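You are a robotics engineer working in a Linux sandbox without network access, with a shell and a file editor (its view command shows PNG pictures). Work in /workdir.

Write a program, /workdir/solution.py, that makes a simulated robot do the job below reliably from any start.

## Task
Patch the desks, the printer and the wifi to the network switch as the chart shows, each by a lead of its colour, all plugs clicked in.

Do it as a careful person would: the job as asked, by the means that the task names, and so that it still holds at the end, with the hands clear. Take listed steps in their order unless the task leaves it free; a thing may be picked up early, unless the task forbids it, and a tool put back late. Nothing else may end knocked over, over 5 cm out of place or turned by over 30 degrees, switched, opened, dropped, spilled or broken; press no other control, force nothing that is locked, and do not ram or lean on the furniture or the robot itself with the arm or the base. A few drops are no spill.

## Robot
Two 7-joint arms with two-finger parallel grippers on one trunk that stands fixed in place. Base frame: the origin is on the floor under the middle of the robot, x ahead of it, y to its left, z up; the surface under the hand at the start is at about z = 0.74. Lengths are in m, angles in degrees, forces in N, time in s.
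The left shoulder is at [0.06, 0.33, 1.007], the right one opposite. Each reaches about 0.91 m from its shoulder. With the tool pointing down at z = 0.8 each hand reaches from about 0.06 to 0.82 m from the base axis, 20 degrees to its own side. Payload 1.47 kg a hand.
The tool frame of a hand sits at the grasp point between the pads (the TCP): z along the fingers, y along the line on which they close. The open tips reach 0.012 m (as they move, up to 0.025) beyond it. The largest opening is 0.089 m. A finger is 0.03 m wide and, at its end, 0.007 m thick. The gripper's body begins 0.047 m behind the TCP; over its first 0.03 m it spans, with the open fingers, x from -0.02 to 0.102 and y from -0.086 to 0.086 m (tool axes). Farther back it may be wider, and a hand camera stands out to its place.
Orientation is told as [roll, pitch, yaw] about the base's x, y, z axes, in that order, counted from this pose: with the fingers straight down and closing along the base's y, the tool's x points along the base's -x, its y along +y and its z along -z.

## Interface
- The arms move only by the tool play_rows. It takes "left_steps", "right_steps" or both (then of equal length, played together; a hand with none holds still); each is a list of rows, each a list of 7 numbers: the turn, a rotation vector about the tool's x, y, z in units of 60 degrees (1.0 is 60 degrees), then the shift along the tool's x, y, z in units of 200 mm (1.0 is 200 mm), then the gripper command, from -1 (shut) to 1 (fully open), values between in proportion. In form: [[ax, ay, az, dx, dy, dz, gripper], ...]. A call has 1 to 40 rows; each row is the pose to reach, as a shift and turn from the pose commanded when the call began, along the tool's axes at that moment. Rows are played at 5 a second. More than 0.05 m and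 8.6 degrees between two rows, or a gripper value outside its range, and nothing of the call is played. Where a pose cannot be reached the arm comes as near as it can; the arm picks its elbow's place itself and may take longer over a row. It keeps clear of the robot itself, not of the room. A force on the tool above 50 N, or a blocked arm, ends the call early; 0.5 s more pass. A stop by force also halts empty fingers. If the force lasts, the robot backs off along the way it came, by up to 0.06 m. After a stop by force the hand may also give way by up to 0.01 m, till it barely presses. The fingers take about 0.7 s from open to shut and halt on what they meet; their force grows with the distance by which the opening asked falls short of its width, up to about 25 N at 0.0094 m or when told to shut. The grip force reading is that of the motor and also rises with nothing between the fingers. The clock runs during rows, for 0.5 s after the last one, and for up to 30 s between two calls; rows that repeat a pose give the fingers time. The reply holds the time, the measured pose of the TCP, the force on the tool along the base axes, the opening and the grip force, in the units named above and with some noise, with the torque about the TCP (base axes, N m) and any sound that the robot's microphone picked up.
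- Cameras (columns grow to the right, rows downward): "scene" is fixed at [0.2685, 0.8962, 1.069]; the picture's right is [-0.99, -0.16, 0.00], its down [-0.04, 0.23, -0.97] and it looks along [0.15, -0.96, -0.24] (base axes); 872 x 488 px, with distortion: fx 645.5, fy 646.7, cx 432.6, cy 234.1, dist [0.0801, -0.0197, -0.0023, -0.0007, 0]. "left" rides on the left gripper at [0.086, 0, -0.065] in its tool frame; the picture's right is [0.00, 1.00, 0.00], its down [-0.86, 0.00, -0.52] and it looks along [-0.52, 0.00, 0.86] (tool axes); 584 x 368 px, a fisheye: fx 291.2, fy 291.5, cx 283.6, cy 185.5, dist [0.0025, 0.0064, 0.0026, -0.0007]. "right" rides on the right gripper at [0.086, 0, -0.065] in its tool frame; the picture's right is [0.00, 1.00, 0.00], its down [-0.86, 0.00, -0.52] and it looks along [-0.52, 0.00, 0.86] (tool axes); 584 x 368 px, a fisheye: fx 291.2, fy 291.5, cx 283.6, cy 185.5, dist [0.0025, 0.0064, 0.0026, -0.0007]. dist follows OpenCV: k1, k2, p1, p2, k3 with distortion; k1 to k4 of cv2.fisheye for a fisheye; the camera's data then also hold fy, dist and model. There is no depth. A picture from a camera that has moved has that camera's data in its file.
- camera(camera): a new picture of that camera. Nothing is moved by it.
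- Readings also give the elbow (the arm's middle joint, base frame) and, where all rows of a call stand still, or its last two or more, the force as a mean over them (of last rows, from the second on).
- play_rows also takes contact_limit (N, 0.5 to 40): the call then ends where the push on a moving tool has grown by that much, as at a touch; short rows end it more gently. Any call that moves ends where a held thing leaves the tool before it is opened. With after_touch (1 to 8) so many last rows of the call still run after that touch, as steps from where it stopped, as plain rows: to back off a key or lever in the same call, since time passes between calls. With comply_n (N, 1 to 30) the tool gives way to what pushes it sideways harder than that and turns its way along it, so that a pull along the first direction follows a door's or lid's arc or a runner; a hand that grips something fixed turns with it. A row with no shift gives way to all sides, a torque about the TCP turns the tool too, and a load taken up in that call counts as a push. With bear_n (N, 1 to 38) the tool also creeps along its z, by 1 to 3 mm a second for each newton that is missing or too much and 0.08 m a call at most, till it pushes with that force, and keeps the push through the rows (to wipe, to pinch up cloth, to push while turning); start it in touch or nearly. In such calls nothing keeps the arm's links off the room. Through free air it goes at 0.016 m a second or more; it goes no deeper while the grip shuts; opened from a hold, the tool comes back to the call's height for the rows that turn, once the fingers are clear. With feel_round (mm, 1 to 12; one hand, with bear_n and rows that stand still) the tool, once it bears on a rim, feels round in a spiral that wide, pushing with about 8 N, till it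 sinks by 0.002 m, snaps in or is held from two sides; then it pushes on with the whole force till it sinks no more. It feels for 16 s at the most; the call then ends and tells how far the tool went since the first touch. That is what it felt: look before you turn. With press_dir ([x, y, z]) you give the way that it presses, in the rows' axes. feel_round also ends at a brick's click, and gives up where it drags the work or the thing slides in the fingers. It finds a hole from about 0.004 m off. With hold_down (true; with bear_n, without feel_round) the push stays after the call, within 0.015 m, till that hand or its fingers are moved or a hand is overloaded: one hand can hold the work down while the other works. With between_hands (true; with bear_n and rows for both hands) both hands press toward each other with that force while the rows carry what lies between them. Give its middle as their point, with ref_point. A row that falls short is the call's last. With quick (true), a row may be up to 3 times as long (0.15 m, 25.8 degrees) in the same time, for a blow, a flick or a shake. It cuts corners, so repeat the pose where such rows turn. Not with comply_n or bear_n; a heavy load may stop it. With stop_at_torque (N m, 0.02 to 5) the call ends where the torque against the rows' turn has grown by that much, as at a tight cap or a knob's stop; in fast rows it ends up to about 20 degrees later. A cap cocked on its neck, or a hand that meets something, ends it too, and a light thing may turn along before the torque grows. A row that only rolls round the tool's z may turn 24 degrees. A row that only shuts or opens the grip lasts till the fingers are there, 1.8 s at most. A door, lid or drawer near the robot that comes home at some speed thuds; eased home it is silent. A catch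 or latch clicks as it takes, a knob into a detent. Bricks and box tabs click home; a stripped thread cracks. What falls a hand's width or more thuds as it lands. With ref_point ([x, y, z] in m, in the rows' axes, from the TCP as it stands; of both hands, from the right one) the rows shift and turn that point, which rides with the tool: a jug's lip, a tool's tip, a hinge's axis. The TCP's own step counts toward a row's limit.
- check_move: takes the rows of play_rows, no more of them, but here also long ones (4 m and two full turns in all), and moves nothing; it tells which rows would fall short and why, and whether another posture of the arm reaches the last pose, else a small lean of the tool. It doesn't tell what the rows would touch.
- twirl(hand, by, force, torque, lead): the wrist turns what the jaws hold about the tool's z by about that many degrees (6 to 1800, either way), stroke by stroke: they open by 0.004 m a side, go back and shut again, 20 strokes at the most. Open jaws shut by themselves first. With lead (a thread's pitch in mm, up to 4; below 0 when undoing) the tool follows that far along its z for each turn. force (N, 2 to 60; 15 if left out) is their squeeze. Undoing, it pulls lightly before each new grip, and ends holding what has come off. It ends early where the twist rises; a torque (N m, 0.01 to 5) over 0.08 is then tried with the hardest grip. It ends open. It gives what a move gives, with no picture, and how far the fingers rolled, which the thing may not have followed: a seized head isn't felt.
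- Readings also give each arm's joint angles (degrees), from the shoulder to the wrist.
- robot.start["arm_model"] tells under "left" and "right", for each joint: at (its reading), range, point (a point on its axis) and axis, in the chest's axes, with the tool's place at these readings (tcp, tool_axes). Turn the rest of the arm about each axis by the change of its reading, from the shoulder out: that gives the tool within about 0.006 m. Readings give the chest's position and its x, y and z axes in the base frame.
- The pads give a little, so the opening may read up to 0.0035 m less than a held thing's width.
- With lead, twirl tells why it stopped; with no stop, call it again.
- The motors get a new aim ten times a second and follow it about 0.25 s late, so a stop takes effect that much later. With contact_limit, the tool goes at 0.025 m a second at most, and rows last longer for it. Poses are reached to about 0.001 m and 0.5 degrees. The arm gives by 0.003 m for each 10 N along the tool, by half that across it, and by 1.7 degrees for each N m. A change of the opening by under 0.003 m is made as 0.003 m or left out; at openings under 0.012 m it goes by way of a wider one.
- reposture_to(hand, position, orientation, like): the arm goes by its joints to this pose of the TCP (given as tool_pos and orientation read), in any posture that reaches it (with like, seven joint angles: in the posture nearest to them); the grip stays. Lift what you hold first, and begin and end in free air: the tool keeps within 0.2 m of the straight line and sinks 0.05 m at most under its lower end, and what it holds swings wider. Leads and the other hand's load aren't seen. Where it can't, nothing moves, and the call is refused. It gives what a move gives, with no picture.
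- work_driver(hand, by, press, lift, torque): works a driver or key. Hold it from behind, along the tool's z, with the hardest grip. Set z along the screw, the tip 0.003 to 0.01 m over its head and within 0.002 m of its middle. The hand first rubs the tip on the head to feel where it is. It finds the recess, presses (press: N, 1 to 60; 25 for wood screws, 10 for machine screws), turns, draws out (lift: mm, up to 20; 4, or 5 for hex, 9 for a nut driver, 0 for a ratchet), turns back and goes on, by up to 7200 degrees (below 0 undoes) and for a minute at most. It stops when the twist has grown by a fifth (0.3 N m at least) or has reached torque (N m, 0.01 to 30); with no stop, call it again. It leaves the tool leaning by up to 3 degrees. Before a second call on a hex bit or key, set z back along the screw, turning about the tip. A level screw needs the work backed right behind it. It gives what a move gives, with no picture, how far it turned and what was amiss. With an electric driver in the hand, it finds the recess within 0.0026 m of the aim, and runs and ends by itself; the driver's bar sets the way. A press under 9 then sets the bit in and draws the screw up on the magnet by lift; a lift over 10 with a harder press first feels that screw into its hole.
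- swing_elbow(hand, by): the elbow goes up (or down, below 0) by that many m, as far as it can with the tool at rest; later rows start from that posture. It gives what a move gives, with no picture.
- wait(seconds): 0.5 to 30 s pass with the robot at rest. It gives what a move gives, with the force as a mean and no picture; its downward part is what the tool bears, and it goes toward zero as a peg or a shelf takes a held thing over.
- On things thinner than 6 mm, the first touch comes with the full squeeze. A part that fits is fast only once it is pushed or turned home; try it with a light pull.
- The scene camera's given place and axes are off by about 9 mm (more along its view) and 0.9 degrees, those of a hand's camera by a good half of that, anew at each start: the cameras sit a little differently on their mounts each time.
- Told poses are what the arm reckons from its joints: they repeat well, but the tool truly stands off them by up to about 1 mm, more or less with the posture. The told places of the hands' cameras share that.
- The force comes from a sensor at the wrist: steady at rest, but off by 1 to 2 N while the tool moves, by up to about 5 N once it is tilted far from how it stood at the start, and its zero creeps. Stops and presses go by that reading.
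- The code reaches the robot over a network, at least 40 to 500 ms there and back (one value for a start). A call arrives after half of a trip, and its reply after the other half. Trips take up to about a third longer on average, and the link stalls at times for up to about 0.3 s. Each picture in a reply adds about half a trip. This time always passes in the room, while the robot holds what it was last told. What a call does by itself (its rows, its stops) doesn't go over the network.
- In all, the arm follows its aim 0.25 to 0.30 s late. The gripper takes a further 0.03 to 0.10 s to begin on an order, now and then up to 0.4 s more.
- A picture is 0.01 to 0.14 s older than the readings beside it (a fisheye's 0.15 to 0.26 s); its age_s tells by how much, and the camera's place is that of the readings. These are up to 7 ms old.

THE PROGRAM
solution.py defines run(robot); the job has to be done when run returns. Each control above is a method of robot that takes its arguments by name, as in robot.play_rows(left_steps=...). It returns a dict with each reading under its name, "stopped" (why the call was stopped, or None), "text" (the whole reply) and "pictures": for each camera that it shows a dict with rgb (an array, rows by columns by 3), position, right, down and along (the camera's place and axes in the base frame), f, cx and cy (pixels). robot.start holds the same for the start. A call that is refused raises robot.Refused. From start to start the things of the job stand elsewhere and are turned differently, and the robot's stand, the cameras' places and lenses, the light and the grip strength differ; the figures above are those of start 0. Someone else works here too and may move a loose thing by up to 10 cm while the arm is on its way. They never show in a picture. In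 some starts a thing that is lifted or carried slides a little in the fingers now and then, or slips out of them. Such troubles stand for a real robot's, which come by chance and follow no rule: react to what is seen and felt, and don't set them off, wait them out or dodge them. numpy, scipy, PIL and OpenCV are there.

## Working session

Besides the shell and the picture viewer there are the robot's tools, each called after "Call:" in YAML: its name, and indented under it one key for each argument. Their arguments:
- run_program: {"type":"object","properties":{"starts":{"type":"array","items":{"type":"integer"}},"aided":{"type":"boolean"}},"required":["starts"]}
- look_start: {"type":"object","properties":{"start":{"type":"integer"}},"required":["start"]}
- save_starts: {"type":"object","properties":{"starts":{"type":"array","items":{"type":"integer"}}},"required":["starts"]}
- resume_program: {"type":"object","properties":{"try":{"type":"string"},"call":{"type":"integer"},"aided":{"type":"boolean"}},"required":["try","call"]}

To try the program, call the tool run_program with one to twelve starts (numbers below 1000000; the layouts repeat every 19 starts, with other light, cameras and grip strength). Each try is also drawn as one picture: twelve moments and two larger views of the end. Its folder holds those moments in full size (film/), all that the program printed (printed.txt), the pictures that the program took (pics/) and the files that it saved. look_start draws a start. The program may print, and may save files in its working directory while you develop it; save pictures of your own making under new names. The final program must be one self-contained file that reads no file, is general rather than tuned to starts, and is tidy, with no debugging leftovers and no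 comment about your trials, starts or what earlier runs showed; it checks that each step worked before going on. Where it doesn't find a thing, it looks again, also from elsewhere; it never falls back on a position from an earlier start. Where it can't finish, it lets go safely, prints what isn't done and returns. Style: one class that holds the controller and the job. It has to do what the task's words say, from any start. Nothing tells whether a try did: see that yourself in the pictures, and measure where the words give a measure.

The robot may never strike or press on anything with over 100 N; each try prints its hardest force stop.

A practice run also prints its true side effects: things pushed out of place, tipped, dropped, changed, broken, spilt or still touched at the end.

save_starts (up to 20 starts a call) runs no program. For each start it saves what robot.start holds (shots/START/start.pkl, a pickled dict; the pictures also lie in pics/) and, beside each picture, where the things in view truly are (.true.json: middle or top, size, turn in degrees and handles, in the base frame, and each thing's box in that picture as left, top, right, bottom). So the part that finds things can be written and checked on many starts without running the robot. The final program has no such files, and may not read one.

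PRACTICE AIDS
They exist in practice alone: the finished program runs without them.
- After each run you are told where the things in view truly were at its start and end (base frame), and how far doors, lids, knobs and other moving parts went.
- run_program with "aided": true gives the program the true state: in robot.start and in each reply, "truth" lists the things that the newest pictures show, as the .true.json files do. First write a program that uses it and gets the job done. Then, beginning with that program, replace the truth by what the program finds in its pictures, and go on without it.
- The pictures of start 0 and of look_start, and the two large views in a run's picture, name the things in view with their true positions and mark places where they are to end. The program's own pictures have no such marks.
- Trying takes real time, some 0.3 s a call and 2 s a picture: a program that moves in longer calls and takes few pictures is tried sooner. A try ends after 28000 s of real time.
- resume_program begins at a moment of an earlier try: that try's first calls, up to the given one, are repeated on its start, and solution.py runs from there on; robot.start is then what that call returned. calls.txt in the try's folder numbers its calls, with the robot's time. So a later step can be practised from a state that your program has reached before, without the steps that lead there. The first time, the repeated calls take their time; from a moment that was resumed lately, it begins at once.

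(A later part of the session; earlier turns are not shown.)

```bash
cd /workdir && cat src/c_leads.py; cat src/z_dev.py
```

```text
# ---------------------------------------------------------------- the bench

def outline_mask(view, corners, margin):
    """The pixels covered by the convex body with these corners."""
    edges = [np.linspace(a, b, 7) for a, b in itertools.combinations(corners, 2)]
    hull = cv2.convexHull(np.int32(project(view, np.concatenate(edges))))
    mask = cv2.fillConvexPoly(np.zeros(view.rgb.shape[:2], np.uint8), hull, 1)
    return cv2.dilate(mask, np.ones((2 * margin + 1,) * 2, np.uint8)) > 0


def add_layers(view, boxes, middle, tool):
    """Note in a view the leads' colours, what the fingers do not hide, and where the boxes are."""
    rows, columns = np.indices(view.rgb.shape[:2])
    seen = np.hypot(columns - view.middle[0], rows - view.middle[1]) < 0.95 * view.focal[0]
    for side in (1, -1):
        finger = lattice([-0.016, 0.016], side * (view.opening / 2 + np.array([0, 0.012])), [TIP_LENGTH, -0.05])
        link = lattice([-0.016, 0.016], side * (view.opening / 2 + np.array([0, 0.05])), [-0.02, -0.06])
        for part in (finger, link):
            seen &= ~outline_mask(view, tool[:3] + part @ tool_axes(*tool[3:]).T, 6)
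    corners = lattice([0, BOX_SIZE[0]], [-BOX_SIZE[1] / 2, BOX_SIZE[1] / 2], [-PORT_HEIGHT, BOX_SIZE[2] - PORT_HEIGHT])
    panel, switch = (outline_mask(view, boxes[kind][:3] + corners, 1) for kind in ("panel", "switch"))
    bench = project(view, middle + lattice(np.arange(-0.33, 0, 0.005), np.arange(-0.42, 0.42, 0.005), [0.0]))
    table = lookup(view.rgb, bench[lookup(np.float32(seen), bench) > 0.9])
    greyness = table.min(1) / (table.max(1) + 1)
    shares = colour_shares(view.rgb, np.median(table[greyness > 0.85 * np.percentile(greyness, 75)], axis=0))
    shares[switch, 0] = (shares[switch, 0] - 0.35).clip(0) * 1.5       # the switch is dark blue itself
    view.shares = shares.astype(np.float32)
    view.sight = np.dstack([seen, panel | switch]).astype(np.float32)
    view.boxes_middle = middle
    view.boxes_end = (boxes["panel"][1] - boxes["switch"][1] + BOX_SIZE[1]) / 2
    return view


def colours_at(view, points):
    """The leads' colours that a view shows at points, and whether it can see these."""
    pixels = project(view, points)
    sight = lookup(view.sight, pixels)
    clear = (points[..., 0] < view.boxes_middle[0]) | (sight[..., 1] < 0.01)
    aside = view.centre[1] - view.boxes_middle[1]
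    if abs(aside) > view.boxes_end:
        clear |= np.sign(aside) * (points[..., 1] - view.boxes_middle[1]) > view.boxes_end - 0.008
    return lookup(view.shares, pixels), clear & (sight[..., 0] > 0.99)


def steep_part(view, points):
    """The indices of the points that a view looks down on steeply."""
    sight = points - view.centre
    return np.flatnonzero(np.hypot(sight[:, 0], sight[:, 1]) < -1.35 * sight[:, 2])


def carve(views, points):
    """How surely each colour of lead is at the points: no view may show bare ground there."""
    filled, count = np.ones(len(points), np.float32), np.zeros(len(points), np.uint8)
    total = np.zeros((len(points), len(COLOURS)), np.float32)
    live = np.arange(len(points))
    for view in views:
        live = live[filled[live] > 0.05]
        steep = live[steep_part(view, points[live])]
        for part in np.array_split(steep, len(steep) // 100000 + 1) if len(steep) else ():
            colours, seen = colours_at(view, points[part])
            part, colours = part[seen], colours[seen]
            filled[part] = np.minimum(filled[part], ((colours.sum(-1) - 0.15) / 0.35).clip(0, 1))
            total[part] += colours
            count[part] += 1
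    total *= (filled * (count >= 2) / (total.sum(-1) + 1e-6))[:, None]
    return total


def ghosts(views, points, colours):
    """Which carved points are mere crossings of sight lines: in every view a lower lead lies behind them."""
    ghostly = np.ones(len(points), bool)
    for view in views:
        part = steep_part(view, points)
        if len(part):
            part = part[colours_at(view, points[part])[1]]
            columns, rows = np.int32(project(view, points[part]).round()).T
            shown = view.shares[rows, columns].argmax(-1)
            solid = colours[part, shown] > 0.3
            lowest = np.full(view.rgb.shape[:2], np.inf, np.float32)
            np.minimum.at(lowest, (rows[solid], columns[solid]), points[part[solid], 2])
            ghostly[part] &= cv2.erode(lowest, np.ones((3, 3), np.uint8))[rows, columns] < points[part, 2] - 0.017
    return ghostly


def map_bench(views, middle, arcs):
    """The leads over the table, as a grid of x, y, height and colour, with a plan of the patched ones' zone."""
    low, cell, shape = middle + [-0.40, -0.45, 0.0025], np.array([0.002, 0.002, 0.004]), (250, 450, 15)
    points = np.float32(low) + np.float32(cell) * np.indices(shape, np.float32).reshape(3, -1).T
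    colours = carve(views, points)
    carved = np.flatnonzero(colours.sum(-1) > 0.05)
    colours[carved[ghosts(views, points[carved], colours[carved])]] = 0
    grid = colours.reshape(*shape, len(COLOURS))
    bench = SimpleNamespace(low=low, cell=cell, grid=grid, filled=grid.sum(-1), plans=grid.max(2), views=views,
                            edge=middle[0] - TABLE_DEPTH)
    bench.off_arcs = distances(bench, zone_plan(bench, arcs))
    return bench


def plan_cells(bench, points):
    """The cells under points, as OpenCV draws them."""
    return np.int32(np.round((points[:, :2] - bench.low[:2]) / bench.cell[:2]))[:, ::-1]


def zone_plan(bench, outlines):
    """A plan that is one inside these outlines."""
    plan = np.zeros(bench.filled.shape[:2], np.uint8)
    for outline in outlines:
        cv2.fillPoly(plan, [plan_cells(bench, outline)], 1)
    return plan


def distances(bench, taken):
    """For each place on a plan, the distance to the nearest one that is taken."""
    return np.minimum(cv2.distanceTransform(np.uint8(taken == 0), cv2.DIST_L2, 3) * np.float32(bench.cell[0]), 1)


def filled_at(bench, points):
    """How surely any lead is at each of the points."""
    places = np.moveaxis((points - bench.low) / bench.cell, -1, 0)
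    return map_coordinates(bench.filled, places, order=1, mode="grid-constant")


def plan_at(bench, plan, points):
    """A plan of the bench, read under points."""
    return lookup(plan, ((points[..., :2] - bench.low[:2]) / bench.cell[:2])[..., ::-1])


# ---------------------------------------------------------------- plugs

def plug_axes(poses):
    """A plug's forward, left and up; a pose is its body's middle and its roll, pitch and heading."""
    return Rotation.from_euler("xyz", poses[..., 3:], degrees=True).as_matrix()


@functools.cache
def plug_probes():
    """Spots on the edges of a plug's body, the edges' ways, and weighted spots along its middle."""
    spots, runs = [], []
    for run, count in enumerate((6, 4, 2)):
        for signs in itertools.product((-1.0, 1.0), repeat=2):
            spots += [np.insert(signs, run, along) for along in np.linspace(-0.75, 0.75, count)]
            runs += [np.eye(3)[run]] * count
    body = lattice([-0.008, 0, 0.008], [-0.003, 0.003], [0.0])
    boot = lattice([-0.018, -0.022, -0.026, -0.030], [0.0], [0.0])
    nose = lattice([0.019, 0.022], [-0.003, 0.003], [0.0])
    return np.array(spots), np.array(runs), np.vstack([body, boot, nose]), np.repeat([1 / 6, 1 / 4, -1 / 4], [6, 4, 4])


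def plug_scores(views, colour, poses):
    """How well plugs at these poses fill a colour's outlines in the views, up to 1."""
    spots, runs, core, core_weights = plug_probes()
    outward = spots * (1 - runs)
    bands = np.resize([0.002, 0.0008], len(spots))[:, None]
    axes, centres = plug_axes(poses), poses[:, None, :3]
    total, weight = 0.0, 0.0
    for view in views:
        camera = (view.centre - centres) @ axes
        on_outline = ((outward * camera > BODY / 2) & (outward < [1, 2, 2])).sum(-1) == 1      # the nose hides the front
        normal = np.cross(runs, camera)
        normal *= (np.sign((normal * outward).sum(-1)) / (np.linalg.norm(normal, axis=-1) + 1e-9))[..., None]
        local = np.concatenate([spots * BODY / 2 - bands * normal, spots * BODY / 2 + bands * normal,
                                np.broadcast_to(core, (len(poses), *core.shape))], axis=1)
        colours, seen = colours_at(view, centres + local @ axes.transpose(0, 2, 1))
        inside, outside, middle = np.split((2.5 * colours[..., colour] - 0.8).clip(0, 1), [len(spots), 2 * len(spots)], axis=1)
        contrast = ((inside - outside) * on_outline).sum(1) / np.maximum(on_outline.sum(1), 1)
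        usable = seen.all(1) * (0.1 / np.linalg.norm(view.centre - centres[:, 0], axis=1)) ** 2
        total, weight = total + usable * (0.6 * contrast + 0.2 * middle @ core_weights), weight + usable
    return total / (weight + 1e-9)


def fit_plug(views, colour, pose, spread, rounds):
    """Refine a plug's pose by drawing poses around the best ones, in the nearest views that show it."""
    around = pose[:3] + lattice([-0.02, 0.02], [-0.02, 0.02], [0.0])
    views = sorted(views, key=lambda view: np.linalg.norm(view.centre - pose[:3]) - 0.2 * colours_at(view, around)[1].mean())[:4]
    draw = np.random.default_rng(0)
    spread = spread * np.array([0.002, 0.002, 0.002, 0, 5, 7])
    for _ in range(rounds):
        poses = pose + spread * draw.standard_normal((72, 6))
        poses[0] = pose
        poses[:, 2] = np.maximum(poses[:, 2], TABLE_Z - 0.0005 + np.abs(plug_axes(poses)[:, 2]) @ BODY / 2)
        best = poses[np.argsort(-plug_scores(views, colour, poses))[:9]]
        pose, spread = best.mean(0), 0.35 * spread + 0.75 * best.std(0)
    return SimpleNamespace(colour=colour, pose=pose, score=plug_scores(views, colour, pose[None])[0])


def plug_in_hand(view, tool, grasp):
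    """Correct a grasp's record of its plug by where the body and the nose are seen to end.

    The camera looks along the plug from above: a nose that is lower seems shorter.
    """
    along = np.arange(0, 0.035, 0.0001)
    strip = lattice(-grasp.ahead - along, np.linspace(-0.004, 0.004, 9), [grasp.below - BODY[2] / 2])
    colours = lookup(view.rgb, project(view, tool[:3] + strip @ tool_axes(*tool[3:]).T)).reshape(len(along), -1, 3).mean(1)
    tint = colours / (colours.sum(1, keepdims=True) + 1) - 1 / 3
    body = tint[:40].mean(0)
    change = np.linalg.norm(gaussian_filter1d(colours, 5, axis=0, order=1), axis=1)
    front = along[np.argmax(tint @ body < 0.5 * body @ body)]
    front = along[np.argmax(change * (np.abs(along - front) < 0.0025))]
    tip = along[np.argmax(change * (np.abs(along - front - 0.0095) < 0.006))]
    grasp.pitch = (0.0093 - tip + front) / 0.00042
    miss = front - BODY[0] / 2 + 0.00026 * grasp.pitch
    grasp.ahead, grasp.below = grasp.ahead + 0.45 * miss, grasp.below - 0.4 * miss


def overlap(plug, other):
    """Whether two poses are too close for two plugs."""
    return np.all(np.abs((other[:3] - plug[:3]) @ plug_axes(plug * [1, 1, 1, 0, 1, 1])) < [0.028, 0.011, 0.012])


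def find_plugs(bench, colour, count, seated):
    """The likeliest loose plugs of a colour, at most so many, given the seated plugs' poses."""
    offsets = lattice(*[bench.cell[0] * np.arange(-15, 16)] * 2)
    headings = np.arange(-180, 180, 15)
    layers = np.ascontiguousarray(bench.grid[:, :, 1::2, colour])
    matches, levels = [], []
    for heading in headings:
        along, across = offsets @ direction(heading)[:2], np.abs(offsets @ direction(heading + 90)[:2])
        parts = (((np.abs(along) < 0.012) & (across < 0.0065), 1.0), ((along < -0.014) & (across < 0.0022), 0.25),
                 ((along > 0.016) & (along < 0.026) & (across < 0.0065), -0.4),
                 ((np.abs(along) < 0.022) & (np.abs(across - 0.011) < 0.002), -0.3))
        match = cv2.filter2D(layers, -1, sum(weight * part / part.sum() for part, weight in parts).reshape(31, 31))
        matches.append(match.max(-1))
        levels.append(np.uint8(1 + 2 * match.argmax(-1)))
    matches = np.array(matches)
    rough = []
    while len(rough) < 4 * count + 4 and matches.max() > 0.45:
        turn, i, j = np.unravel_index(matches.argmax(), matches.shape)
        matches[np.abs(wrap(headings - headings[turn])) < 50, max(i - 5, 0):i + 6, max(j - 5, 0):j + 7] = 0
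        pose = np.array([*(bench.low + bench.cell * [i, j, levels[turn][i, j]]), 0, 0, headings[turn]])
        if not any(overlap(other, pose) for other in seated):
            rough.append(fit_plug(bench.views, colour, pose, 1.0, 2))
    plugs = []
    for plug in sorted(rough, key=lambda plug: -plug.score):
        if len(plugs) <= count and not any(overlap(other.pose, plug.pose) for other in plugs):
            plug = fit_plug(bench.views, colour, plug.pose, 0.7, 4)
            if plug.score > 0.35 and not any(overlap(other, plug.pose) for other in seated + [p.pose for p in plugs]):
                plugs.append(plug)
    return sorted(plugs, key=lambda plug: -plug.score)[:count]


# ---------------------------------------------------------------- cords

def trace_cord(bench, colour, start, heading):
    """Follow a cord for about half its length, keeping many guesses.

    Gives, for the last few steps, the guesses' paths, headings and costs. A cord that starts on
    the table is not sought up among the patched ones, and one that hangs over the edge may not show.
    """
    own = bench.plans[..., colour]
    if start[2] < TABLE_Z + 0.012:
        own = np.where(bench.off_arcs < 0.025, bench.grid[:, :, :4, colour].max(2), own)
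    plan = cv2.GaussianBlur(np.maximum(own, 0.5 * bench.plans.max(-1)), (0, 0), 0.7) * 1.15
    turns = np.array([0, 6, -6, 14, -14, 25, -25, 40, -40, 60, -60])
    paths, headings, costs = start[None, None, :2], np.array([heading]), np.zeros(1)
    half = round(CORD_LENGTH / 2 / CORD_STEP)
    guesses = []
    for step in range(half + 2):
        parents = np.repeat(np.arange(len(costs)), len(turns))
        headings = (headings[:, None] + turns).ravel()
        strides = CORD_STEP * np.column_stack([np.cos(np.radians(headings)), np.sin(np.radians(headings))])
        ends = paths[parents, -1] + strides
        shown = (plan_at(bench, plan, ends) + plan_at(bench, plan, ends - strides / 2)) / 2
        shown = np.maximum(shown, 0.6 * (ends[:, 0] < bench.edge))
        stiffness = 0.8 if step < half - 9 else 0.2
        costs = (costs[:, None] + stiffness * (turns / 30) ** 2).ravel() + 1 - shown.clip(0, 1)
        order = np.argsort(costs)
        cells = np.column_stack([ends / 0.003, headings / 20]).round()[order] @ [1e6, 1e3, 1]
        kept = order[np.sort(np.unique(cells, return_index=True)[1])[:400]]
        paths, headings, costs = np.concatenate([paths[parents[kept]], ends[kept, None]], axis=1), headings[kept], costs[kept]
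        if step >= half - 3:
            guesses += zip(paths[:200], headings, costs + 0.3 * (half - step))
    return guesses


def trace_from(bench, plug):
    return trace_cord(bench, plug.colour, plug.pose[:3] - BOOT_END * plug_axes(plug.pose)[:, 0], plug.pose[5] + 180)


def join_cords(first, second):
    """The cost of two traces being the halves of one cord, and the two halves."""
    (ends, headings, costs), (other_ends, other_headings, other_costs) = (
        map(np.array, zip(*[(path[-1], heading, cost) for path, heading, cost in guesses])) for guesses in (first, second))
    gaps = np.hypot(ends[:, None, 0] - other_ends[:, 0], ends[:, None, 1] - other_ends[:, 1])
    total = costs[:, None] + other_costs + gaps / 0.004 + 2 * (1 + np.cos(np.radians(headings[:, None] - other_headings)))
    i, j = np.unravel_index(total.argmin(), total.shape)
    return total[i, j], first[i][0], second[j][0]


def pairings(items):
    """All ways to pair some of the items."""
    if len(items) < 2:
        return [[]]
    first, *rest = items
    return pairings(rest) + [[(first, other), *pairs] for other in rest for pairs in pairings([k for k in rest if k != other])]


def pair_plugs(bench, plugs, complete):
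    """The pairs among a colour's plugs that share a cord, and whether each is beyond doubt.

    Each paired plug gets its half of the cord. If no plug is missing, a poorly seen cord will do.
    """
    traces = [trace_from(bench, plug) for plug in plugs]
    joins = {(i, j): join_cords(traces[i], traces[j]) for i, j in itertools.combinations(range(len(plugs)), 2)}
    ranked = sorted((sum(min(joins[pair][0], 60) - (80 if complete else 28) for pair in pairs), pairs)
                    for pairs in pairings(range(len(plugs))))
    for i, j in ranked[0][1]:
        plugs[i].cord, plugs[j].cord = joins[i, j][1:]
        yield plugs[i], plugs[j], next(cost for cost, pairs in ranked if (i, j) not in pairs) > ranked[0][0] + 4


def find_stray(bench, colour, leads):
    """Find a further lead, whose plugs do not show, by its bend; give guesses of the plugs, or none."""
    plan = bench.grid[:, :, :4, colour].max(2)
    plan -= cv2.dilate(cv2.erode(plan, np.ones((4, 4), np.uint8)), np.ones((6, 6), np.uint8))       # plugs
    for lead in leads:
        cv2.polylines(plan, [plan_cells(bench, lead.cord)], False, 0, 5)
    offsets = lattice(*[bench.cell[0] * np.arange(-25, 26)] * 2)
    bends = []
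    for heading, radius in itertools.product(range(-180, 180, 15), (0.007, 0.011, 0.016, 0.023)):
        along, across = offsets @ direction(heading)[:2], offsets @ direction(heading + 90)[:2]
        off = np.hypot(np.minimum(along, 0), across) - radius
        parts = (((np.abs(off) < 0.0015) & (along < 0), 0.6), ((np.abs(off) < 0.002) & (np.abs(along - 0.015) < 0.015), 0.4),
                 ((np.abs(np.abs(off) - 0.007) < 0.0015) & (along < 0), -0.6))
        match = cv2.filter2D(plan.clip(0), -1, sum(weight * part / part.sum() for part, weight in parts).reshape(51, 51))
        bends.append((match.max(), heading, radius, np.unravel_index(match.argmax(), match.shape)))
    for match, heading, radius, cell in sorted(bends, reverse=True)[:8]:
        apex, plugs = bench.low + bench.cell * [*cell, 0] - radius * direction(heading), []
        for side in (1, -1):
            start = apex + radius * (0.3 * direction(heading) + 0.7 * direction(heading + side * 90))
            path, _, cost = min(trace_cord(bench, colour, start, heading + side * 45), key=lambda guess: guess[2])
            path = path[:np.linalg.norm(path - apex[:2], axis=1).argmax() + 1]
            if match > 0.3 and cost < 15 and len(path) > 24 and path[-1, 0] > bench.edge:
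                plugs.append(SimpleNamespace(colour=colour, pose=np.array([*path[-1], TABLE_Z, 0, 0, heading_of(path[-1] - path[-4])]),
                                             cord=np.vstack([path[-3::-1], apex[:2]])))
        if len(plugs) == 2 and np.linalg.norm(plugs[0].pose[:2] - plugs[1].pose[:2]) < 0.13:
            return plugs
    return []


def find_half(bench, plugs):
    """Let a plug that shows well but has no partner stand for both ends of its lead; or give none."""
    for plug in plugs:
        if plug.score > 0.55 and not hasattr(plug, "cord"):
            plug.cord = min(trace_from(bench, plug), key=lambda guess: guess[2])[0]
            return [plug, plug]
    return []


def cord_heights(bench, path):
    """The height of what lies along a path; not a number where nothing shows."""
    heights = bench.low[2] + bench.cell[2] * np.arange(bench.filled.shape[2])
    columns = filled_at(bench, np.stack(np.broadcast_arrays(path[:, :1], path[:, 1:], heights), -1)) ** 2
    return np.where(columns.max(1) > 0.2, columns @ heights / (columns.sum(1) + 1e-9), np.nan)


def underneath(bench, path, other):
    """At how many crossings a cord passes under another one; a doubtful crossing counts in part."""
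    def straddles(a, b):
        runs, offsets = np.diff(a, axis=0)[:, None], b - a[:-1, None]
        return np.diff(runs[..., 0] * offsets[..., 1] > runs[..., 1] * offsets[..., 0], axis=1)

    gaps, count = np.linalg.norm(path[:, None] - other, axis=-1), 0.0
    for crossing in np.argwhere(straddles(path, other) & straddles(other, path).T):
        heights = []
        for cord, apart, k in zip((path, other), (gaps.min(1), gaps.min(0)), crossing):
            beside = [i for i in np.argsort(np.abs(np.arange(len(cord)) - k - 0.5)) if apart[i] > 0.008][:4]
            heights.append(np.nan_to_num(cord_heights(bench, cord[beside]), nan=TABLE_Z).mean() if beside else TABLE_Z)
        count += np.clip((heights[1] - heights[0]) / 0.002, 0, 1)
    return count


def make_lead(plug, other, sure):
    """A loose lead, its plugs named by the side on which their legs leave the bend."""
    bend = (plug.cord[-1] + other.cord[-1]) / 2
    legs = [end.cord[-14:-6].mean(0) - bend for end in (plug, other)]
    on_left = wrap(heading_of(legs[0]) - heading_of(legs[1])) > 0
    return SimpleNamespace(colour=plug.colour, bend=bend, cord=np.vstack([plug.cord, other.cord[::-1]]), sure=sure, job=None,
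                           plugs=dict(zip(HANDS, (plug, other) if on_left else (other, plug))))


# ================= development hooks (not in the final file)
import sys, os, time, pickle, traceback
np.set_printoptions(precision=4, suppress=True, linewidth=200)
PAL = np.array([[255,120,40],[40,200,40],[0,220,255],[40,40,255]], np.float32)
def draw(bench, plugs=(), marks=(), k=2, title=''):
    im = cv2.resize(np.clip(bench.plans @ PAL, 0, 255).astype(np.uint8), None, fx=k, fy=k, interpolation=cv2.INTER_LINEAR)
    px = lambda p: np.int32(((np.asarray(p)[..., :2] - bench.low[:2]) / bench.cell[:2] + 0.5)[..., ::-1] * k * 8)
    for p in plugs:
        if hasattr(p, 'cord'):
            for q in px(p.cord): cv2.circle(im, tuple(int(v) for v in q), 6, (255,255,255), -1, cv2.LINE_AA, 3)
        c = np.array([[-1,-1,0],[1,-1,0],[1.9,0,0],[1,1,0],[-1,1,0]]) * BODY / 2
        cv2.polylines(im, [px(p.pose[:3] + c @ plug_axes(p.pose * [1,1,1,0,1,1]).T)], True, (255,255,255), 1, cv2.LINE_AA, 3)
    for m in marks: cv2.polylines(im, [px(np.array([q[:2] for q in m]))], False, (255,0,255), 1, cv2.LINE_AA, 3)
    im = im[::-1, ::-1].copy()
    for p in plugs:
        if hasattr(p, 'score'):
            u = px(p.pose[:3]) // 8; cv2.putText(im, f'{p.score*100:.0f}', (int(im.shape[1]-u[0]-8), int(im.shape[0]-u[1]-26)), 0, 0.4, (200,200,200), 1)
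    cv2.putText(im, title, (4, 16), 0, 0.55, (255,255,255), 1)
    return im
def short(v):
    if isinstance(v, SimpleNamespace):
        if hasattr(v, 'grid'): return 'B'
        return '{' + ' '.join(f'{k}={short(x)}' for k, x in vars(v).items() if k not in ('cord', 'job', 'plug', 'plugs', 'pickup', 'lift')) + '}'
    if isinstance(v, np.ndarray): return '[' + ' '.join(f'{x:.4f}' if i < 3 else f'{x:.1f}' for i, x in enumerate(v.ravel())) + ']'
    if isinstance(v, (tuple, list)): return '(' + ', '.join(map(short, v)) + ')'
    if isinstance(v, (float, np.floating)): return f'{v:.4f}'
    return str(v)
class Spy:
    def __init__(s, robot): s.r = robot; s.start = robot.start; s.n = 0; s.t0 = time.time(); s.Refused = robot.Refused; s.pic = None
    def play_rows(s, **kw):
        s.n += 1; L = s.r.play_rows(**kw)
        ex = [l[:150] for l in L['text'].split('\n') if not l.startswith(('left_','right_','chest','clock','left joints','right joints','truth','stops so far'))]
        hs = [h for h in HANDS if h + '_steps' in kw]
        ex = [l for l in ex if not l.startswith('hardest')]
        for h in hs:
            print(f"      #{s.n} t={L['clock']} {h[0]} n={len(kw[h+'_steps'])} cl={kw.get('contact_limit')} p={L[h+'_tool_pos']} o={L[h+'_orientation']} F={L[h+'_ft_force']} w={L[h+'_opening']} J={[round(a) for a in L[h+'_joint angles']]} ez={L[h+'_elbow'][2]:.2f}", *(ex if h == hs[-1] else []))
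        return L
    def reposture_to(s, **kw):
        s.n += 1
        try: L = s.r.reposture_to(**kw)
        except s.Refused as e: print('      REFUSED', kw, e); raise
        h = kw['hand']; print(f"      #{s.n} t={L['clock']} reposture {h} J={[round(a) for a in L[h+'_joint angles']]} p={L[h+'_tool_pos']}", L['stopped']); return L
    def swing_elbow(s, **kw):
        s.n += 1; L = s.r.swing_elbow(**kw); print(f"      #{s.n} t={L['clock']} ELBOW J={[round(a) for a in L['right_joint angles']]} e={L['right_elbow']}", L['stopped']); return L
    def camera(s, **kw):
        s.n += 1; L = s.r.camera(**kw); s.pic = L['pictures'][kw['camera']]; s.truth = L.get('truth'); return L
class Dev(Patcher):
    step = -1; shots = []; plugs = []; marks = []; bench = None
    def look(s, hand):
        v = super().look(hand)
        s.shots.append(dict(n=s.robot.n, hand=hand, tool=s.measured(hand), opening=v.opening, png=cv2.imencode('.png', np.uint8(v.rgb))[1], pic={k: x for k, x in s.robot.pic.items() if k != 'rgb'}))
        return v
    def survey(s, attempt):
        s.flush(); s.step += 1; s.shots = []; s.plugs = []; s.marks = []; s.bench = None
        s.state = pickle.dumps(dict(call=s.robot.n, boxes=s.boxes, mounts=s.mounts, middle=s.middle, jobs=s.jobs, tried=s.tried, in_hand=s.in_hand, pose=s.pose, opening=s.opening))
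        print(f"== step {s.step} call {s.robot.n} t={s.reply['clock']} real={time.time()-s.robot.t0:.0f} cpu={time.process_time():.0f} seated={sum(len(j.seated) for j in s.jobs)}")
        s.bench = super().survey(attempt); s.flush()
        if s.step >= 26: raise KeyError('limit')
        print('  seated fill', [round(float(filled_at(s.bench, s.seated_pose(j, k)[:3] + lattice([-0.008, -0.004, 0.0], [-0.003, 0.003], [-0.002, 0.002])).mean()), 2) for j in s.jobs for k in j.seated])
        return s.bench
    def flush(s):
        if s.bench is not None:
            pickle.dump(dict(state=pickle.loads(s.state), shots=s.shots), open(f'step{s.step:02d}.pkl', 'wb'))
            cv2.imwrite(f'map{s.step:02d}.png', draw(s.bench, s.plugs, s.marks, title=f"{os.path.basename(os.getcwd())} step {s.step}"))
    def rank(s, bench, leads):
        r = super().rank(bench, leads); s.plugs = [p for l in leads for p in l.plugs.values()]
        for l in r: print(f"  lead {COLOURS[l.colour]} cost={l.cost:.2f} pickup={l.pickup and round(l.pickup.cost, 2)} job={bool(l.job)} sure={l.sure}", *[f"{h[0]}:{short(p.pose)}/{getattr(p, 'score', 0):.2f}" for h, p in l.plugs.items()])
        return r
    def patch_lead(s, bench, lead, leads):
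        job = s.job_for(lead); print('  PATCH', COLOURS[lead.colour], job.ports, short(lead.pickup))
        s.marks += [[lead.pickup.grasps[0].pose, *lead.pickup.swing]] + [[p.pose, s.port(job, BOX_OF[h])] for h, p in lead.plugs.items()]; s.flush()
        return super().patch_lead(bench, lead, leads)
    def drag(s, plan):
        print('  DRAG', 'relay' if len(plan.route) > 2 else 'shift', COLOURS[int(plan_at(s.bench, s.bench.plans, plan.hold.pose).argmax())], short(plan)); s.marks.append(plan.route); s.flush(); return super().drag(plan)
    def look_round(s, hand, pose):
        b = super().look_round(hand, pose); cv2.imwrite(f'mini{s.step:02d}.png', draw(b, title='mini')); return b
    def insert(s, grasp, job):
        if grasp.flip: s.inhand(grasp, 'pre')
        r = super().insert(grasp, job); print(f'  inhand a{grasp.ahead*1000:.1f} b{grasp.below*1000:.1f} p{grasp.pitch:.1f}'); s.flush(); return r
    def push(s, grasp, job, aim):
        print('  > push', short(aim)); r = super().push(grasp, job, aim); print('  < push', short(r)); return r
    def inhand(s, grasp, tag):
        s.go(grasp.hand, s.pose[grasp.hand], hold=0); v = s.look(grasp.hand); s.shots[-1].update(tag=tag, grasp={k: x for k, x in vars(grasp).items() if k != 'plug'}, colour=grasp.plug.colour, truth=s.robot.truth); s.flush()
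def _log(name, args=False):
    f = getattr(Dev, name)
    def g(s, *a, **k):
        if args: print(f'  > {name}', *map(short, a), short(a[1].plug) if name == 'pick' else '')
        r = f(s, *a, **k); print(f'  < {name}', short(r)); return r
    setattr(Dev, name, g)
for _n in ('pick', 'take', 'put_down', 'unplug', 'lay_aside'): _log(_n, True)
for _n in ('find_boxes', 'find_jobs', 'find_partner', 'present', 'push_home', 'insert', 'advance'): _log(_n)
_pp = pair_plugs
def pair_plugs(bench, plugs, complete):
    j = list(_pp(bench, plugs, complete))
    if plugs and not complete: print('  pairs', COLOURS[plugs[0].colour], complete, len(j), [round(float(getattr(p, 'score', 9)), 2) for p in plugs])
    return j
def run(robot):
    real = sys.stdout; sys.stdout = open('out.txt', 'w', buffering=1); p = Dev(Spy(robot))
    try:
        p.run()
    except Exception: traceback.print_exc(file=sys.stdout)
    p.flush()
    m = f"END steps={p.step} seated={sum(len(j.seated) for j in p.jobs)} t={p.reply['clock']} real={time.time()-p.robot.t0:.0f} cpu={time.process_time():.0f}"
    print(m); print(m, file=real); sys.stdout = real
```

```bash
cd /workdir && cat mp.py sm.py && ls runs | tail -40 && python3 mp.py 3 0.6 023_19:0-0 023_29:0-0 023_31:0-0 023_32:0-0 023_33:0-0 023_34:0-0
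```

```text
import sys,cv2,numpy as np,glob
# mp.py cols scale run:step,step ... -> tmp/a.png
cols=int(sys.argv[1]); sc=float(sys.argv[2]); ims=[]
for a in sys.argv[3:]:
    r,st=a.split(':'); r=r.replace('_','_start') if 'start' not in r else r
    fs=sorted(glob.glob(f'/workdir/runs/{r}/map*.png'))
    for k in st.split(','):
        if '-' in k[1:]: a_,b_=k.split('-'); sel=fs[int(a_):int(b_)+1]
        else: sel=[fs[int(k)]]
        ims+=[cv2.resize(cv2.imread(f),None,fx=sc,fy=sc,interpolation=cv2.INTER_AREA) for f in sel]
ims=[np.pad(i,((0,2),(0,2),(0,0)),constant_values=90) for i in ims]
while len(ims)%cols: ims.append(ims[0]*0)
cv2.imwrite('/workdir/tmp/a.png',np.vstack([np.hstack(ims[k:k+cols]) for k in range(0,len(ims),cols)]))
import sys,re
# sm.py run[:a:b]  one line per step
for arg in sys.argv[1:]:
    r,*rg=arg.split(':'); T=open('/workdir/runs/'+r.replace('_','_start')+'/out.txt').read(); print('#####',r)
    S=T.split('== step ')[1:]
    if rg: S=S[int(rg[0] or 0):int(rg[1]) if len(rg)>1 and rg[1] else None]
    for s in S:
        k=s.split()[0]; o=[k,'s'+re.search(r'seated=(\d+)',s)[1]]
        o+=['miss:'+c[0] for c in re.findall(r'pairs (\w+) False',s)]
        n=0
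        for l in s.split('\n'):
            if m:=re.search(r"PATCH (\w)\w+ \{'panel': (\d)",l): o.append('PATCH'+m[1].upper()+m[2])
            if m:=re.search(r'DRAG (\w+) (\w)\w+ \{hold=\{hand=(\w)\w+ pose=\[(\S+) (\S+).*index=(\d+).*\[(\S+) (\S+) \S+ \S+ \S+ (\S+)\]\) cost=(\S{3})',l): o.append(f'{m[1]}{m[2].upper()} {m[3]}k{m[6]}({float(m[4]):.2f},{float(m[5]):.2f})>({float(m[7]):.2f},{float(m[8]):.2f},{float(m[9]):.0f})c{m[10]}')
            if m:=re.search(r'> pick B \{hand=(\w).* flip=(\S+).*colour=\d pose=\[(\S+) (\S+) (\S+) \S+ \S+ (\S+)\]',l): o.append(m[1].upper()+('F' if m[2]!='0' else '')+f'({float(m[3]):.2f},{float(m[4]):.2f},z{float(m[5])*1000-740:.0f},h{float(m[6]):.0f})')
            if m:=re.search(r'< take (\S+)',l): o.append(f'w{float(m[1])*1000:.1f}')
            if m:=re.search(r'< (pick|push_home|insert|present|advance) False',l): o.append('NO'+m[1])
            if m:=re.search(r'< find_partner \(B, (None|.*?pose=\[(\S+) (\S+) \S+ \S+ \S+ (\S+)\])',l): o.append('NOpartner' if m[1]=='None' else f'fp({float(m[2]):.2f},{float(m[3]):.2f},h{float(m[4]):.0f})')
            if '> push [' in l: n+=1
            if '< push_home' in l and n>1: o.append(f'x{n}')
            if '< insert' in l: n=0
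            if '< insert True' in l: o.append('ok')
            if m:=re.search(r'> (unplug|lay_aside|rescue)',l): o.append(m[1].upper())
            if 'left the tool' in l: o.append('SLIP')
            elif 'stopped' in l and 'as much as' not in l: o.append('STOP['+l.split('stopped')[1][:70]+']')
            elif 'stopped' in l and 'cl=3' not in l: o.append('snag')
            if m:=re.search(r'heard: (\w+)',l):
                if m[1]!='snap': o.append(m[1].upper())
            if 'out of reach' in l or 'could not' in l: o.append('SHORT')
            if 'REFUSED' in l or 'leant' in l: o.append(l[-90:])
            if 'Error' in l or l.startswith('END'): o.append(l[:80])
        print(' '.join(o))
019_start1
019_start2
019_start4
019_start6
019_start7
019_start9
020_start20
020_start22
020_start24
020_start27
020_start30
020_start36
021_start0
021_start3
021_start5
021_start8
022_start0
022_start11
022_start17
022_start3
022_start5
022_start8
023_start19
023_start29
023_start31
023_start32
023_start33
023_start34
024_start11
024_start13
024_start14
024_start17
024_start5
024_start8
025_start11
025_start13
025_start14
025_start17
025_start5
025_start8
```

```bash
cd /workdir && for r in 19 29 31 32 33 34; do echo "--- $r"; python3 sm.py 023_$r | cut -c1-150; done
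```

```text
--- 19
##### 023_19
0 s0 PATCHG4 L(0.43,-0.08,z6,h-46) w14.3 fp(0.45,-0.03,h-31) R(0.45,-0.03,z6,h-31) w14.3 ok ok
1 s2 relayB lk43(0.23,0.03)>(0.24,-0.07,222)c2.4 w4.5
2 s2 shiftB lk3(0.32,0.05)>(0.30,0.07,56)c1.6 w0.0
3 s2 shiftB lk3(0.32,0.05)>(0.29,0.07,56)c2.3 w0.0
4 s2 shiftB lk3(0.32,0.05)>(0.29,0.07,56)c2.6 w0.0
5 s2 shiftB lk13(0.27,0.01)>(0.26,0.02,54)c2.5 w0.0
6 s2 shiftB lk13(0.27,0.01)>(0.26,0.02,55)c2.9 w0.0
7 s2 PATCHY6 LF(0.41,0.21,z7,h-66) w14.3 NOpartner NOpartner LAY_ASIDE
8 s2 miss:b relayG lk43(0.34,0.19)>(0.25,0.13,215)c0.9 w4.5 snag
9 s2 miss:b miss:g relayG lk31(0.25,0.12)>(0.26,0.10,30)c0.7 w4.5
10 s2 miss:b miss:g relayG lk31(0.26,0.10)>(0.24,0.10,28)c1.0 w3.9
11 s2 miss:b miss:g relayG lk37(0.23,0.10)>(0.23,0.10,29)c1.0 w4.5
12 s2 miss:b miss:g relayG lk29(0.25,0.11)>(0.25,0.11,32)c0.8 w3.9
13 s2 miss:b PATCHG3 R(0.42,0.19,z7,h28) w12.0 NOpick LAY_ASIDE
14 s2 miss:b shiftG lk3(0.38,0.20)>(0.35,0.23,44)c0.4 w4.5
15 s2 miss:b PATCHG3 R(0.42,0.20,z6,h26) w12.0 NOpick LAY_ASIDE
16 s2 miss:b relayG lk27(0.26,0.12)>(0.26,0.11,36)c1.1 w4.5
17 s2 miss:b PATCHG3 R(0.40,0.22,z6,h31) w14.3 fp(0.39,0.13,h32) L(0.39,0.13,z6,h32) w15.1 ok x9 ok
18 s4 miss:b shiftB rk3(0.39,-0.17)>(0.39,-0.19,-13)c0.8 w4.5
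19 s4 miss:b PATCHB0 L(0.43,-0.16,z6,h-16) w14.3 fp(0.41,-0.19,h-18) R(0.41,-0.19,z6,h-18) w14.3 SLIP THUD NOpresent LAY_ASIDE
20 s4 miss:b PATCHB0 L(0.33,0.16,z6,h52) w14.3 fp(0.33,-0.14,h-51) R(0.33,-0.14,z7,h-51) w14.8 ok ok
21 s6 miss:b relayB rk43(0.21,-0.05)>(0.26,-0.05,-206)c0.8 w4.5 snag
22 s6 miss:b relayR lk41(0.32,-0.02)>(0.25,0.06,212)c1.8 w4.5
23 s6 miss:b PATCHR7 R(0.40,0.18,z6,h34) w14.3 fp(0.38,0.19,h44) L(0.38,0.19,z6,h44) w14.3 ok ok
24 s8 miss:b relayG rk29(0.40,-0.24)>(0.27,-0.13,-24)c1.2 w4.5 snag
25 s8 miss:b shiftG rk3(0.41,-0.21)>(0.39,-0.24,-35)c0.6 w4.5
26 s8     if s.step >= 26: raise KeyError('limit') KeyError: 'limit' END steps=26 seated=8 t=2028.8 real=3997 cpu=229
--- 29
##### 023_29
0 s0 miss:g PATCHG4 L(0.57,-0.05,z6,h3) w14.3 fp(0.57,-0.09,h-4) R(0.57,-0.09,z6,h-4) w14.3 ok ok
1 s2 miss:g shiftY lk5(0.54,0.21)>(0.54,0.25,2)c0.8 w4.0
2 s2 relayY lk29(0.40,0.22)>(0.32,-0.18,78)c1.9 w4.4
3 s2 shiftY lk3(0.39,-0.04)>(0.43,-0.06,64)c0.4 w4.4
4 s2 PATCHY6 RF(0.44,-0.03,z6,h63) w14.3 fp(0.37,0.00,h80) L(0.37,0.00,z7,h80) w14.3 ok ok
5 s4 miss:b relayG lk27(0.36,0.15)>(0.33,0.15,28)c1.3 w4.4
6 s4 miss:b shiftG lk3(0.47,0.19)>(0.48,0.17,15)c0.3 w4.4
7 s4 miss:b PATCHG5 L(0.49,0.23,z6,h32) w14.3 fp(0.50,0.18,h8) R(0.50,0.18,z6,h8) w14.7 ok ok
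8 s6 miss:b relayR lk37(0.41,0.09)>(0.31,0.10,89)c1.7 w4.0
9 s6 miss:b relayR lk45(0.33,0.14)>(0.36,0.28,-6)c2.4 w4.4
10 s6 miss:b relayR lk31(0.33,0.28)>(0.33,0.27,5)c1.9 w4.4
11 s6 miss:b PATCHR7 R(0.51,0.21,z6,h-15) w14.3 fp(0.53,0.25,h-10) L(0.53,0.25,z9,h-10) w14.3 ok x5 ok
12 s8 miss:b relayB lk31(0.35,0.09)>(0.34,0.11,35)c0.7 w4.4 snag
13 s8 PATCHB2 L(0.50,-0.13,z7,h35) w14.3 fp(0.52,-0.16,h29) RF(0.52,-0.16,z6,h29) w14.7 ok ok
14 s10 relayG rk45(0.48,-0.29)>(0.35,-0.09,-228)c1.1 w4.0
15 s10 shiftG rk3(0.45,-0.19)>(0.40,-0.22,-60)c1.9 w0.0
16 s10 shiftG rk3(0.45,-0.20)>(0.48,-0.16,-28)c1.3 w0.0
17 s10 shiftG rk3(0.45,-0.20)>(0.41,-0.23,-62)c2.0 w0.0
18 s10 shiftG rk3(0.46,-0.19)>(0.40,-0.22,-60)c1.8 w0.0
19 s10 shiftG rk3(0.46,-0.19)>(0.40,-0.23,-60)c2.5 w0.0
20 s10 shiftG rk3(0.45,-0.20)>(0.48,-0.16,-29)c2.6 w0.0
21 s10 relayB lk41(0.46,0.25)>(0.32,0.40,264)c2.3 w4.4
22 s10 PATCHB0 LF(0.35,0.22,z7,h-99) w14.3 fp(0.36,0.27,h-95) fp(0.36,0.27,h-96) LAY_ASIDE
23 s10 shiftB lk3(0.38,0.28)>(0.42,0.28,96)c0.6 w4.4
24 s10 PATCHB0 LF(0.42,0.24,z6,h-84) w14.7 fp(0.37,0.27,h-99) fp(0.37,0.27,h-99) LAY_ASIDE
25 s10 relayB lk41(0.38,0.45)>(0.31,0.39,75)c2.1 w4.4
26 s10     if s.step >= 26: raise KeyError('limit') KeyError: 'limit' END steps=26 seated=10 t=2005.5 real=3957 cpu=180
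--- 31
##### 023_31
0 s0 PATCHB2 L(0.49,-0.15,z7,h6) w14.3 fp(0.49,-0.18,h-2) R(0.49,-0.18,z7,h-2) w14.3 ok ok
1 s2 relayG rk45(0.29,-0.10)>(0.29,-0.13,-195)c0.9 w4.4
2 s2 shiftG rk5(0.42,-0.16)>(0.39,-0.22,-31)c3.3 w8.4
3 s2 shiftG rk7(0.41,-0.16)>(0.42,-0.12,0)c3.2 w8.4
4 s2 shiftG rk7(0.40,-0.16)>(0.41,-0.14,-5)c3.0 w0.0
5 s2 relayR rk43(0.34,-0.08)>(0.23,0.01,-226)c1.2 w4.4
6 s2 PATCHR7 R(0.36,-0.13,z7,h-47) w14.3 SHORT LAY_ASIDE
7 s2 PATCHR7 L(0.35,-0.10,z6,h-31) w14.7 fp(0.23,-0.17,h-78) R(0.23,-0.17,z7,h-78) w14.3 ok ok
8 s4 relayB lk41(0.26,0.06)>(0.25,-0.10,220)c1.8 w4.4 snag
9 s4 relayB lk27(0.23,0.05)>(0.27,-0.09,52)c2.1 w4.4
10 s4 shiftB lk3(0.33,0.03)>(0.30,0.05,64)c0.5 w4.4
11 s4 PATCHB0 L(0.31,0.08,z6,h64) w14.3 fp(0.38,0.05,h46) RF(0.38,0.05,z7,h46) w14.3 ok NOpush_home NOinsert LAY_ASIDE
12 s5 PATCHB0 R(0.30,0.06,z7,h-91) w14.3 ok
13 s6 relayG lk29(0.27,0.15)>(0.25,-0.10,49)c1.8 w4.4
14 s6 shiftG lk3(0.32,0.03)>(0.28,0.05,62)c0.6 w4.4
15 s6 PATCHG4 L(0.30,0.09,z6,h64) w14.3 fp(0.36,0.05,h45) R(0.36,0.05,z6,h45) w14.3 ok ok
16 s8 relayB lk43(0.41,0.24)>(0.28,0.06,45)c2.1 w4.4
17 s8 shiftB lk3(0.37,0.17)>(0.33,0.20,61)c0.4 w4.4
18 s8 relayB lk29(0.28,0.05)>(0.27,0.06,43)c1.9 w4.4
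19 s8 relayB lk29(0.25,0.07)>(0.24,0.07,57)c2.0 w4.4 snag
20 s8 shiftB lk7(0.33,0.18)>(0.27,0.21,81)c1.1 w4.0
21 s8 relayY lk29(0.32,0.32)>(0.25,-0.09,228)c2.2 w4.4 snag
22 s8 miss:y PATCHG5 L(0.49,-0.24,z6,h-13) w14.3 fp(0.48,-0.27,h-19) R(0.48,-0.27,z6,h-19) w14.3 ok ok
23 s10 relayY rk31(0.24,-0.10)>(0.25,-0.19,-197)c2.3 w4.0
24 s10 miss:y relayY rk49(0.33,-0.22)>(0.29,-0.13,-236)c3.3 w4.4
25 s10 shiftY rk5(0.25,-0.08)>(0.20,-0.13,-35)c1.3 w4.0
26 s10     if s.step >= 26: raise KeyError('limit') KeyError: 'limit' END steps=26 seated=10 t=2362.6 real=4391 cpu=194
--- 32
##### 023_32
0 s0 PATCHG4 R(0.55,-0.09,z6,h-2) w14.4 fp(0.55,-0.05,h-1) L(0.55,-0.05,z6,h-1) w14.8 ok ok
1 s2 relayB rk43(0.40,-0.16)>(0.36,-0.05,-206)c0.9 w4.6 snag
2 s2 miss:b relayR rk29(0.43,-0.04)>(0.33,-0.03,-64)c2.3 w4.6 snag
3 s2 miss:b shiftR rk3(0.41,-0.15)>(0.33,-0.18,-83)c1.9 w4.2
4 s2 miss:b PATCHR7 LF(0.33,-0.22,z6,h-80) w14.8 fp(0.41,-0.16,h-63) R(0.41,-0.16,z10,h-63) w14.8 ok x2 ok
5 s4 miss:b relayG rk29(0.36,-0.24)>(0.34,-0.07,-36)c1.5 w4.6 snag
6 s4 miss:b PATCHG3 R(0.49,-0.21,z7,h-40) w0.0 NOpick LAY_ASIDE
7 s4 miss:b PATCHG3 R(0.49,-0.21,z7,h-41) w12.2 NOpick LAY_ASIDE
8 s4 miss:b relayG rk31(0.34,-0.07)>(0.33,-0.08,-42)c0.8 w4.6
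9 s4 miss:b shiftG rk3(0.46,-0.19)>(0.40,-0.23,-64)c1.6 w0.0
10 s4 miss:b shiftG rk3(0.46,-0.19)>(0.40,-0.23,-66)c2.3 w4.6
11 s4 miss:b relayG rk43(0.35,-0.09)>(0.35,-0.06,-61)c1.4 w4.6
12 s4 miss:b PATCHG3 L(0.45,-0.23,z6,h-50) w14.4 fp(0.49,-0.12,h-48) fp(0.49,-0.12,h-52) LAY_ASIDE
13 s4 miss:b relayG rk21(0.34,-0.11)>(0.37,-0.12,-66)c2.6 w4.2
14 s4 miss:b PATCHG3 L(0.44,-0.25,z6,h-60) w14.4 fp(0.48,-0.18,h-63) R(0.48,-0.18,z6,h-63) w12.2 NOpick fp(0.48,-0.17,h-60) R(0.48,-0.17,z8,h-60) w12.
15 s4 miss:b PATCHG3 R(0.43,-0.24,z6,h-60) w14.8 fp(0.50,-0.17,h-35) L(0.50,-0.17,z6,h-35) w14.8 ok ok
16 s6 miss:b relayB lk29(0.46,0.32)>(0.32,0.02,101)c2.2 w4.6
17 s6 miss:b PATCHB0 LF(0.40,-0.15,z6,h-76) w14.4 fp(0.38,-0.15,h-81) R(0.38,-0.15,z6,h-81) w14.8 ok ok
18 s8 miss:b shiftB rk11(0.48,-0.09)>(0.49,-0.08,-46)c6.2 w4.6
19 s8 miss:b shiftB rk13(0.48,-0.07)>(0.46,-0.09,-60)c3.9 w4.2
20 s8 miss:b relayB rk31(0.40,0.00)>(0.35,-0.06,-37)c0.6 w4.6
21 s8 miss:b shiftB rk13(0.43,-0.13)>(0.41,-0.15,-55)c2.9 w4.2
22 s8 miss:b relayB rk37(0.34,-0.06)>(0.34,-0.08,-32)c0.9 w4.2
23 s8 miss:b relayB rk51(0.41,-0.13)>(0.39,-0.06,-223)c2.8 w8.0
24 s8 miss:b relayB rk49(0.42,-0.13)>(0.38,-0.05,-222)c3.2 w8.0
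25 s8 miss:b relayB lk27(0.36,-0.09)>(0.33,-0.24,62)c2.0 w4.2
26 s8     if s.step >= 26: raise KeyError('limit') KeyError: 'limit' END steps=26 seated=8 t=2081.1 real=3978 cpu=204
--- 33
##### 023_33
0 s0 PATCHB0 L(0.47,-0.14,z7,h5) w14.8 fp(0.47,-0.18,h0) R(0.47,-0.18,z6,h0) w14.4 ok ok
1 s2 PATCHG4 L(0.43,-0.05,z6,h18) w14.4 fp(0.44,-0.09,h12) R(0.44,-0.09,z6,h12) w14.4 ok ok
2 s4 relayB rk43(0.28,0.11)>(0.26,-0.07,-201)c0.9 w4.4 snag
3 s4 shiftB rk3(0.39,-0.15)>(0.37,-0.18,-37)c1.1 w4.4
4 s4 PATCHB2 L(0.44,-0.15,z6,h-17) w14.4 fp(0.40,-0.19,h-46) R(0.40,-0.19,z6,h-46) w14.4 ok ok
5 s6 miss:g relayY lk29(0.29,0.26)>(0.26,-0.05,-25)c1.1 w4.4 snag
6 s6 miss:g miss:y PATCHY6 R(0.44,-0.14,z23,h-28) w12.0 NOpick LAY_ASIDE
7 s6 miss:g miss:y relayY lk37(0.25,-0.04)>(0.26,-0.02,137)c0.6 w4.4
8 s6 miss:g miss:y relayY rk43(0.36,-0.11)>(0.26,-0.06,-246)c1.8 w4.4
9 s6 miss:g miss:y relayY rk39(0.32,-0.17)>(0.24,-0.08,-212)c0.7 w4.0
10 s6 miss:g miss:y relayY lk27(0.37,-0.16)>(0.24,0.01,-54)c1.4 w4.0
11 s6 miss:g miss:y relayY lk43(0.31,-0.11)>(0.21,-0.05,-36)c1.8 w4.4
12 s6 miss:g relayG lk41(0.24,0.17)>(0.24,0.08,195)c1.7 w4.4
13 s6 relayG lk31(0.24,0.08)>(0.25,0.08,21)c1.4 w4.4
14 s6 relayG lk29(0.26,0.08)>(0.27,0.09,42)c1.5 w4.4 snag
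15 s6 shiftG lk3(0.39,0.19)>(0.34,0.24,56)c0.7 w4.4
16 s6 relayR lk41(0.31,-0.02)>(0.25,-0.10,224)c2.1 w4.4
17 s6 PATCHR7 L(0.34,0.06,z6,h45) w14.4 fp(0.37,0.04,h43) R(0.37,0.04,z6,h43) w14.4 ok ok
18 s8 PATCHY6 L(0.37,-0.18,z7,h-37) w14.4 fp(0.36,-0.09,h-38) R(0.36,-0.09,z12,h-38) w2.4 NOpick fp(0.37,-0.07,h-31) LAY_ASIDE
19 s8 relayY rk57(0.27,-0.08)>(0.34,-0.09,-200)c2.3 w4.4
20 s8 relayY rk15(0.35,-0.09)>(0.32,-0.11,-13)c2.7 w4.4
21 s8 PATCHY6 L(0.43,-0.14,z7,h-15) w12.0 NOpick LAY_ASIDE
22 s8 PATCHY6 L(0.42,-0.18,z7,h-27) w12.0 NOpick LAY_ASIDE
23 s8 relayY lk39(0.23,-0.09)>(0.24,-0.03,135)c0.7 w4.0
24 s8 shiftY rk7(0.35,-0.12)>(0.30,-0.16,-64)c2.3 w4.8
25 s8 PATCHY6 L(0.33,-0.22,z6,h-63) w14.4 fp(0.37,-0.11,h-59) fp(0.38,-0.09,h-53) LAY_ASIDE
26 s8     if s.step >= 26: raise KeyError('limit') KeyError: 'limit' END steps=26 seated=8 t=2432.2 real=4800 cpu=204
--- 34
##### 023_34
0 s0 PATCHG4 L(0.51,0.20,z6,h2) w14.4 fp(0.51,0.16,h-6) R(0.51,0.16,z6,h-6) w14.4 ok ok
1 s2 miss:g relayB lk29(0.24,0.16)>(0.23,0.15,37)c0.9 w4.4 snag
2 s2 miss:b miss:g shiftY lk7(0.43,0.32)>(0.42,0.30,164)c1.1 w4.4
3 s2 miss:b miss:g relayY lk43(0.31,0.38)>(0.23,-0.03,129)c2.3 w4.4
4 s2 miss:b miss:g shiftY rk3(0.31,-0.17)>(0.27,-0.19,-63)c1.0 w4.4
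5 s2 miss:b miss:g PATCHY6 L(0.35,-0.19,z7,h-49) w14.4 fp(0.29,-0.22,h-72) R(0.29,-0.22,z6,h-72) w14.4 ok ok
6 s4 miss:b miss:g relayR lk43(0.31,0.06)>(0.23,0.06,197)c1.7 w4.4
7 s4 miss:b miss:g shiftR lk3(0.36,0.13)>(0.34,0.17,35)c0.7 w4.4
8 s4 miss:b miss:g PATCHR7 L(0.37,0.20,z7,h35) w14.4 SHORT LAY_ASIDE
9 s4 miss:b miss:g PATCHR7 R(0.40,0.14,z6,h17) w14.4 fp(0.36,0.18,h39) L(0.36,0.18,z7,h39) w14.4 ok ok
10 s6 miss:b miss:g PATCHG3 L(0.47,-0.16,z6,h-31) w14.4 fp(0.45,-0.20,h-34) R(0.45,-0.20,z6,h-34) w14.8 ok ok
11 s8 miss:b miss:g relayG lk47(0.33,0.10)>(0.24,-0.03,142)c1.4 w4.4
12 s8 miss:b PATCHG5 R(0.37,-0.14,z6,h-47) w14.4 SHORT LAY_ASIDE
13 s8 miss:b PATCHG5 R(0.35,-0.14,z6,h-47) w14.4 SHORT LAY_ASIDE
14 s8 miss:b PATCHG5 L(0.37,-0.13,z6,h-40) w14.4 fp(0.33,-0.13,h-53) R(0.33,-0.13,z6,h-53) w14.4 ok ok
15 s10 miss:b relayB lk29(0.30,0.43)>(0.23,-0.07,145)c1.1 w4.4 snag
16 s10 miss:b shiftB rk13(0.32,-0.12)>(0.33,-0.10,-20)c2.2 w8.4
17 s10 miss:b shiftB rk11(0.33,-0.13)>(0.35,-0.11,-20)c2.7 w8.4
18 s10 miss:b shiftB rk13(0.32,-0.12)>(0.29,-0.16,-52)c3.1 w8.4
19 s10 miss:b shiftB rk13(0.32,-0.12)>(0.29,-0.16,-48)c3.2 w6.4
20 s10 miss:b shiftB rk13(0.29,-0.16)>(0.31,-0.14,-32)c2.2 w7.6
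21 s10 miss:b shiftB rk7(0.32,-0.18)>(0.27,-0.21,-68)c2.5 w4.4
22 s10 miss:b relayB lk43(0.23,-0.10)>(0.28,-0.01,136)c2.3 w4.4
23 s10 miss:b relayB rk51(0.33,-0.06)>(0.33,-0.17,-207)c2.5 w7.6
24 s10 miss:b relayB rk49(0.31,0.21)>(0.31,-0.17,-209)c2.9 w7.2
25 s10 miss:b relayB lk17(0.34,-0.06)>(0.28,-0.00,-49)c3.0 w8.0
26 s10     if s.step >= 26: raise KeyError('limit') KeyError: 'limit' END steps=26 seated=10 t=1865.6 real=3734 cpu=177
```

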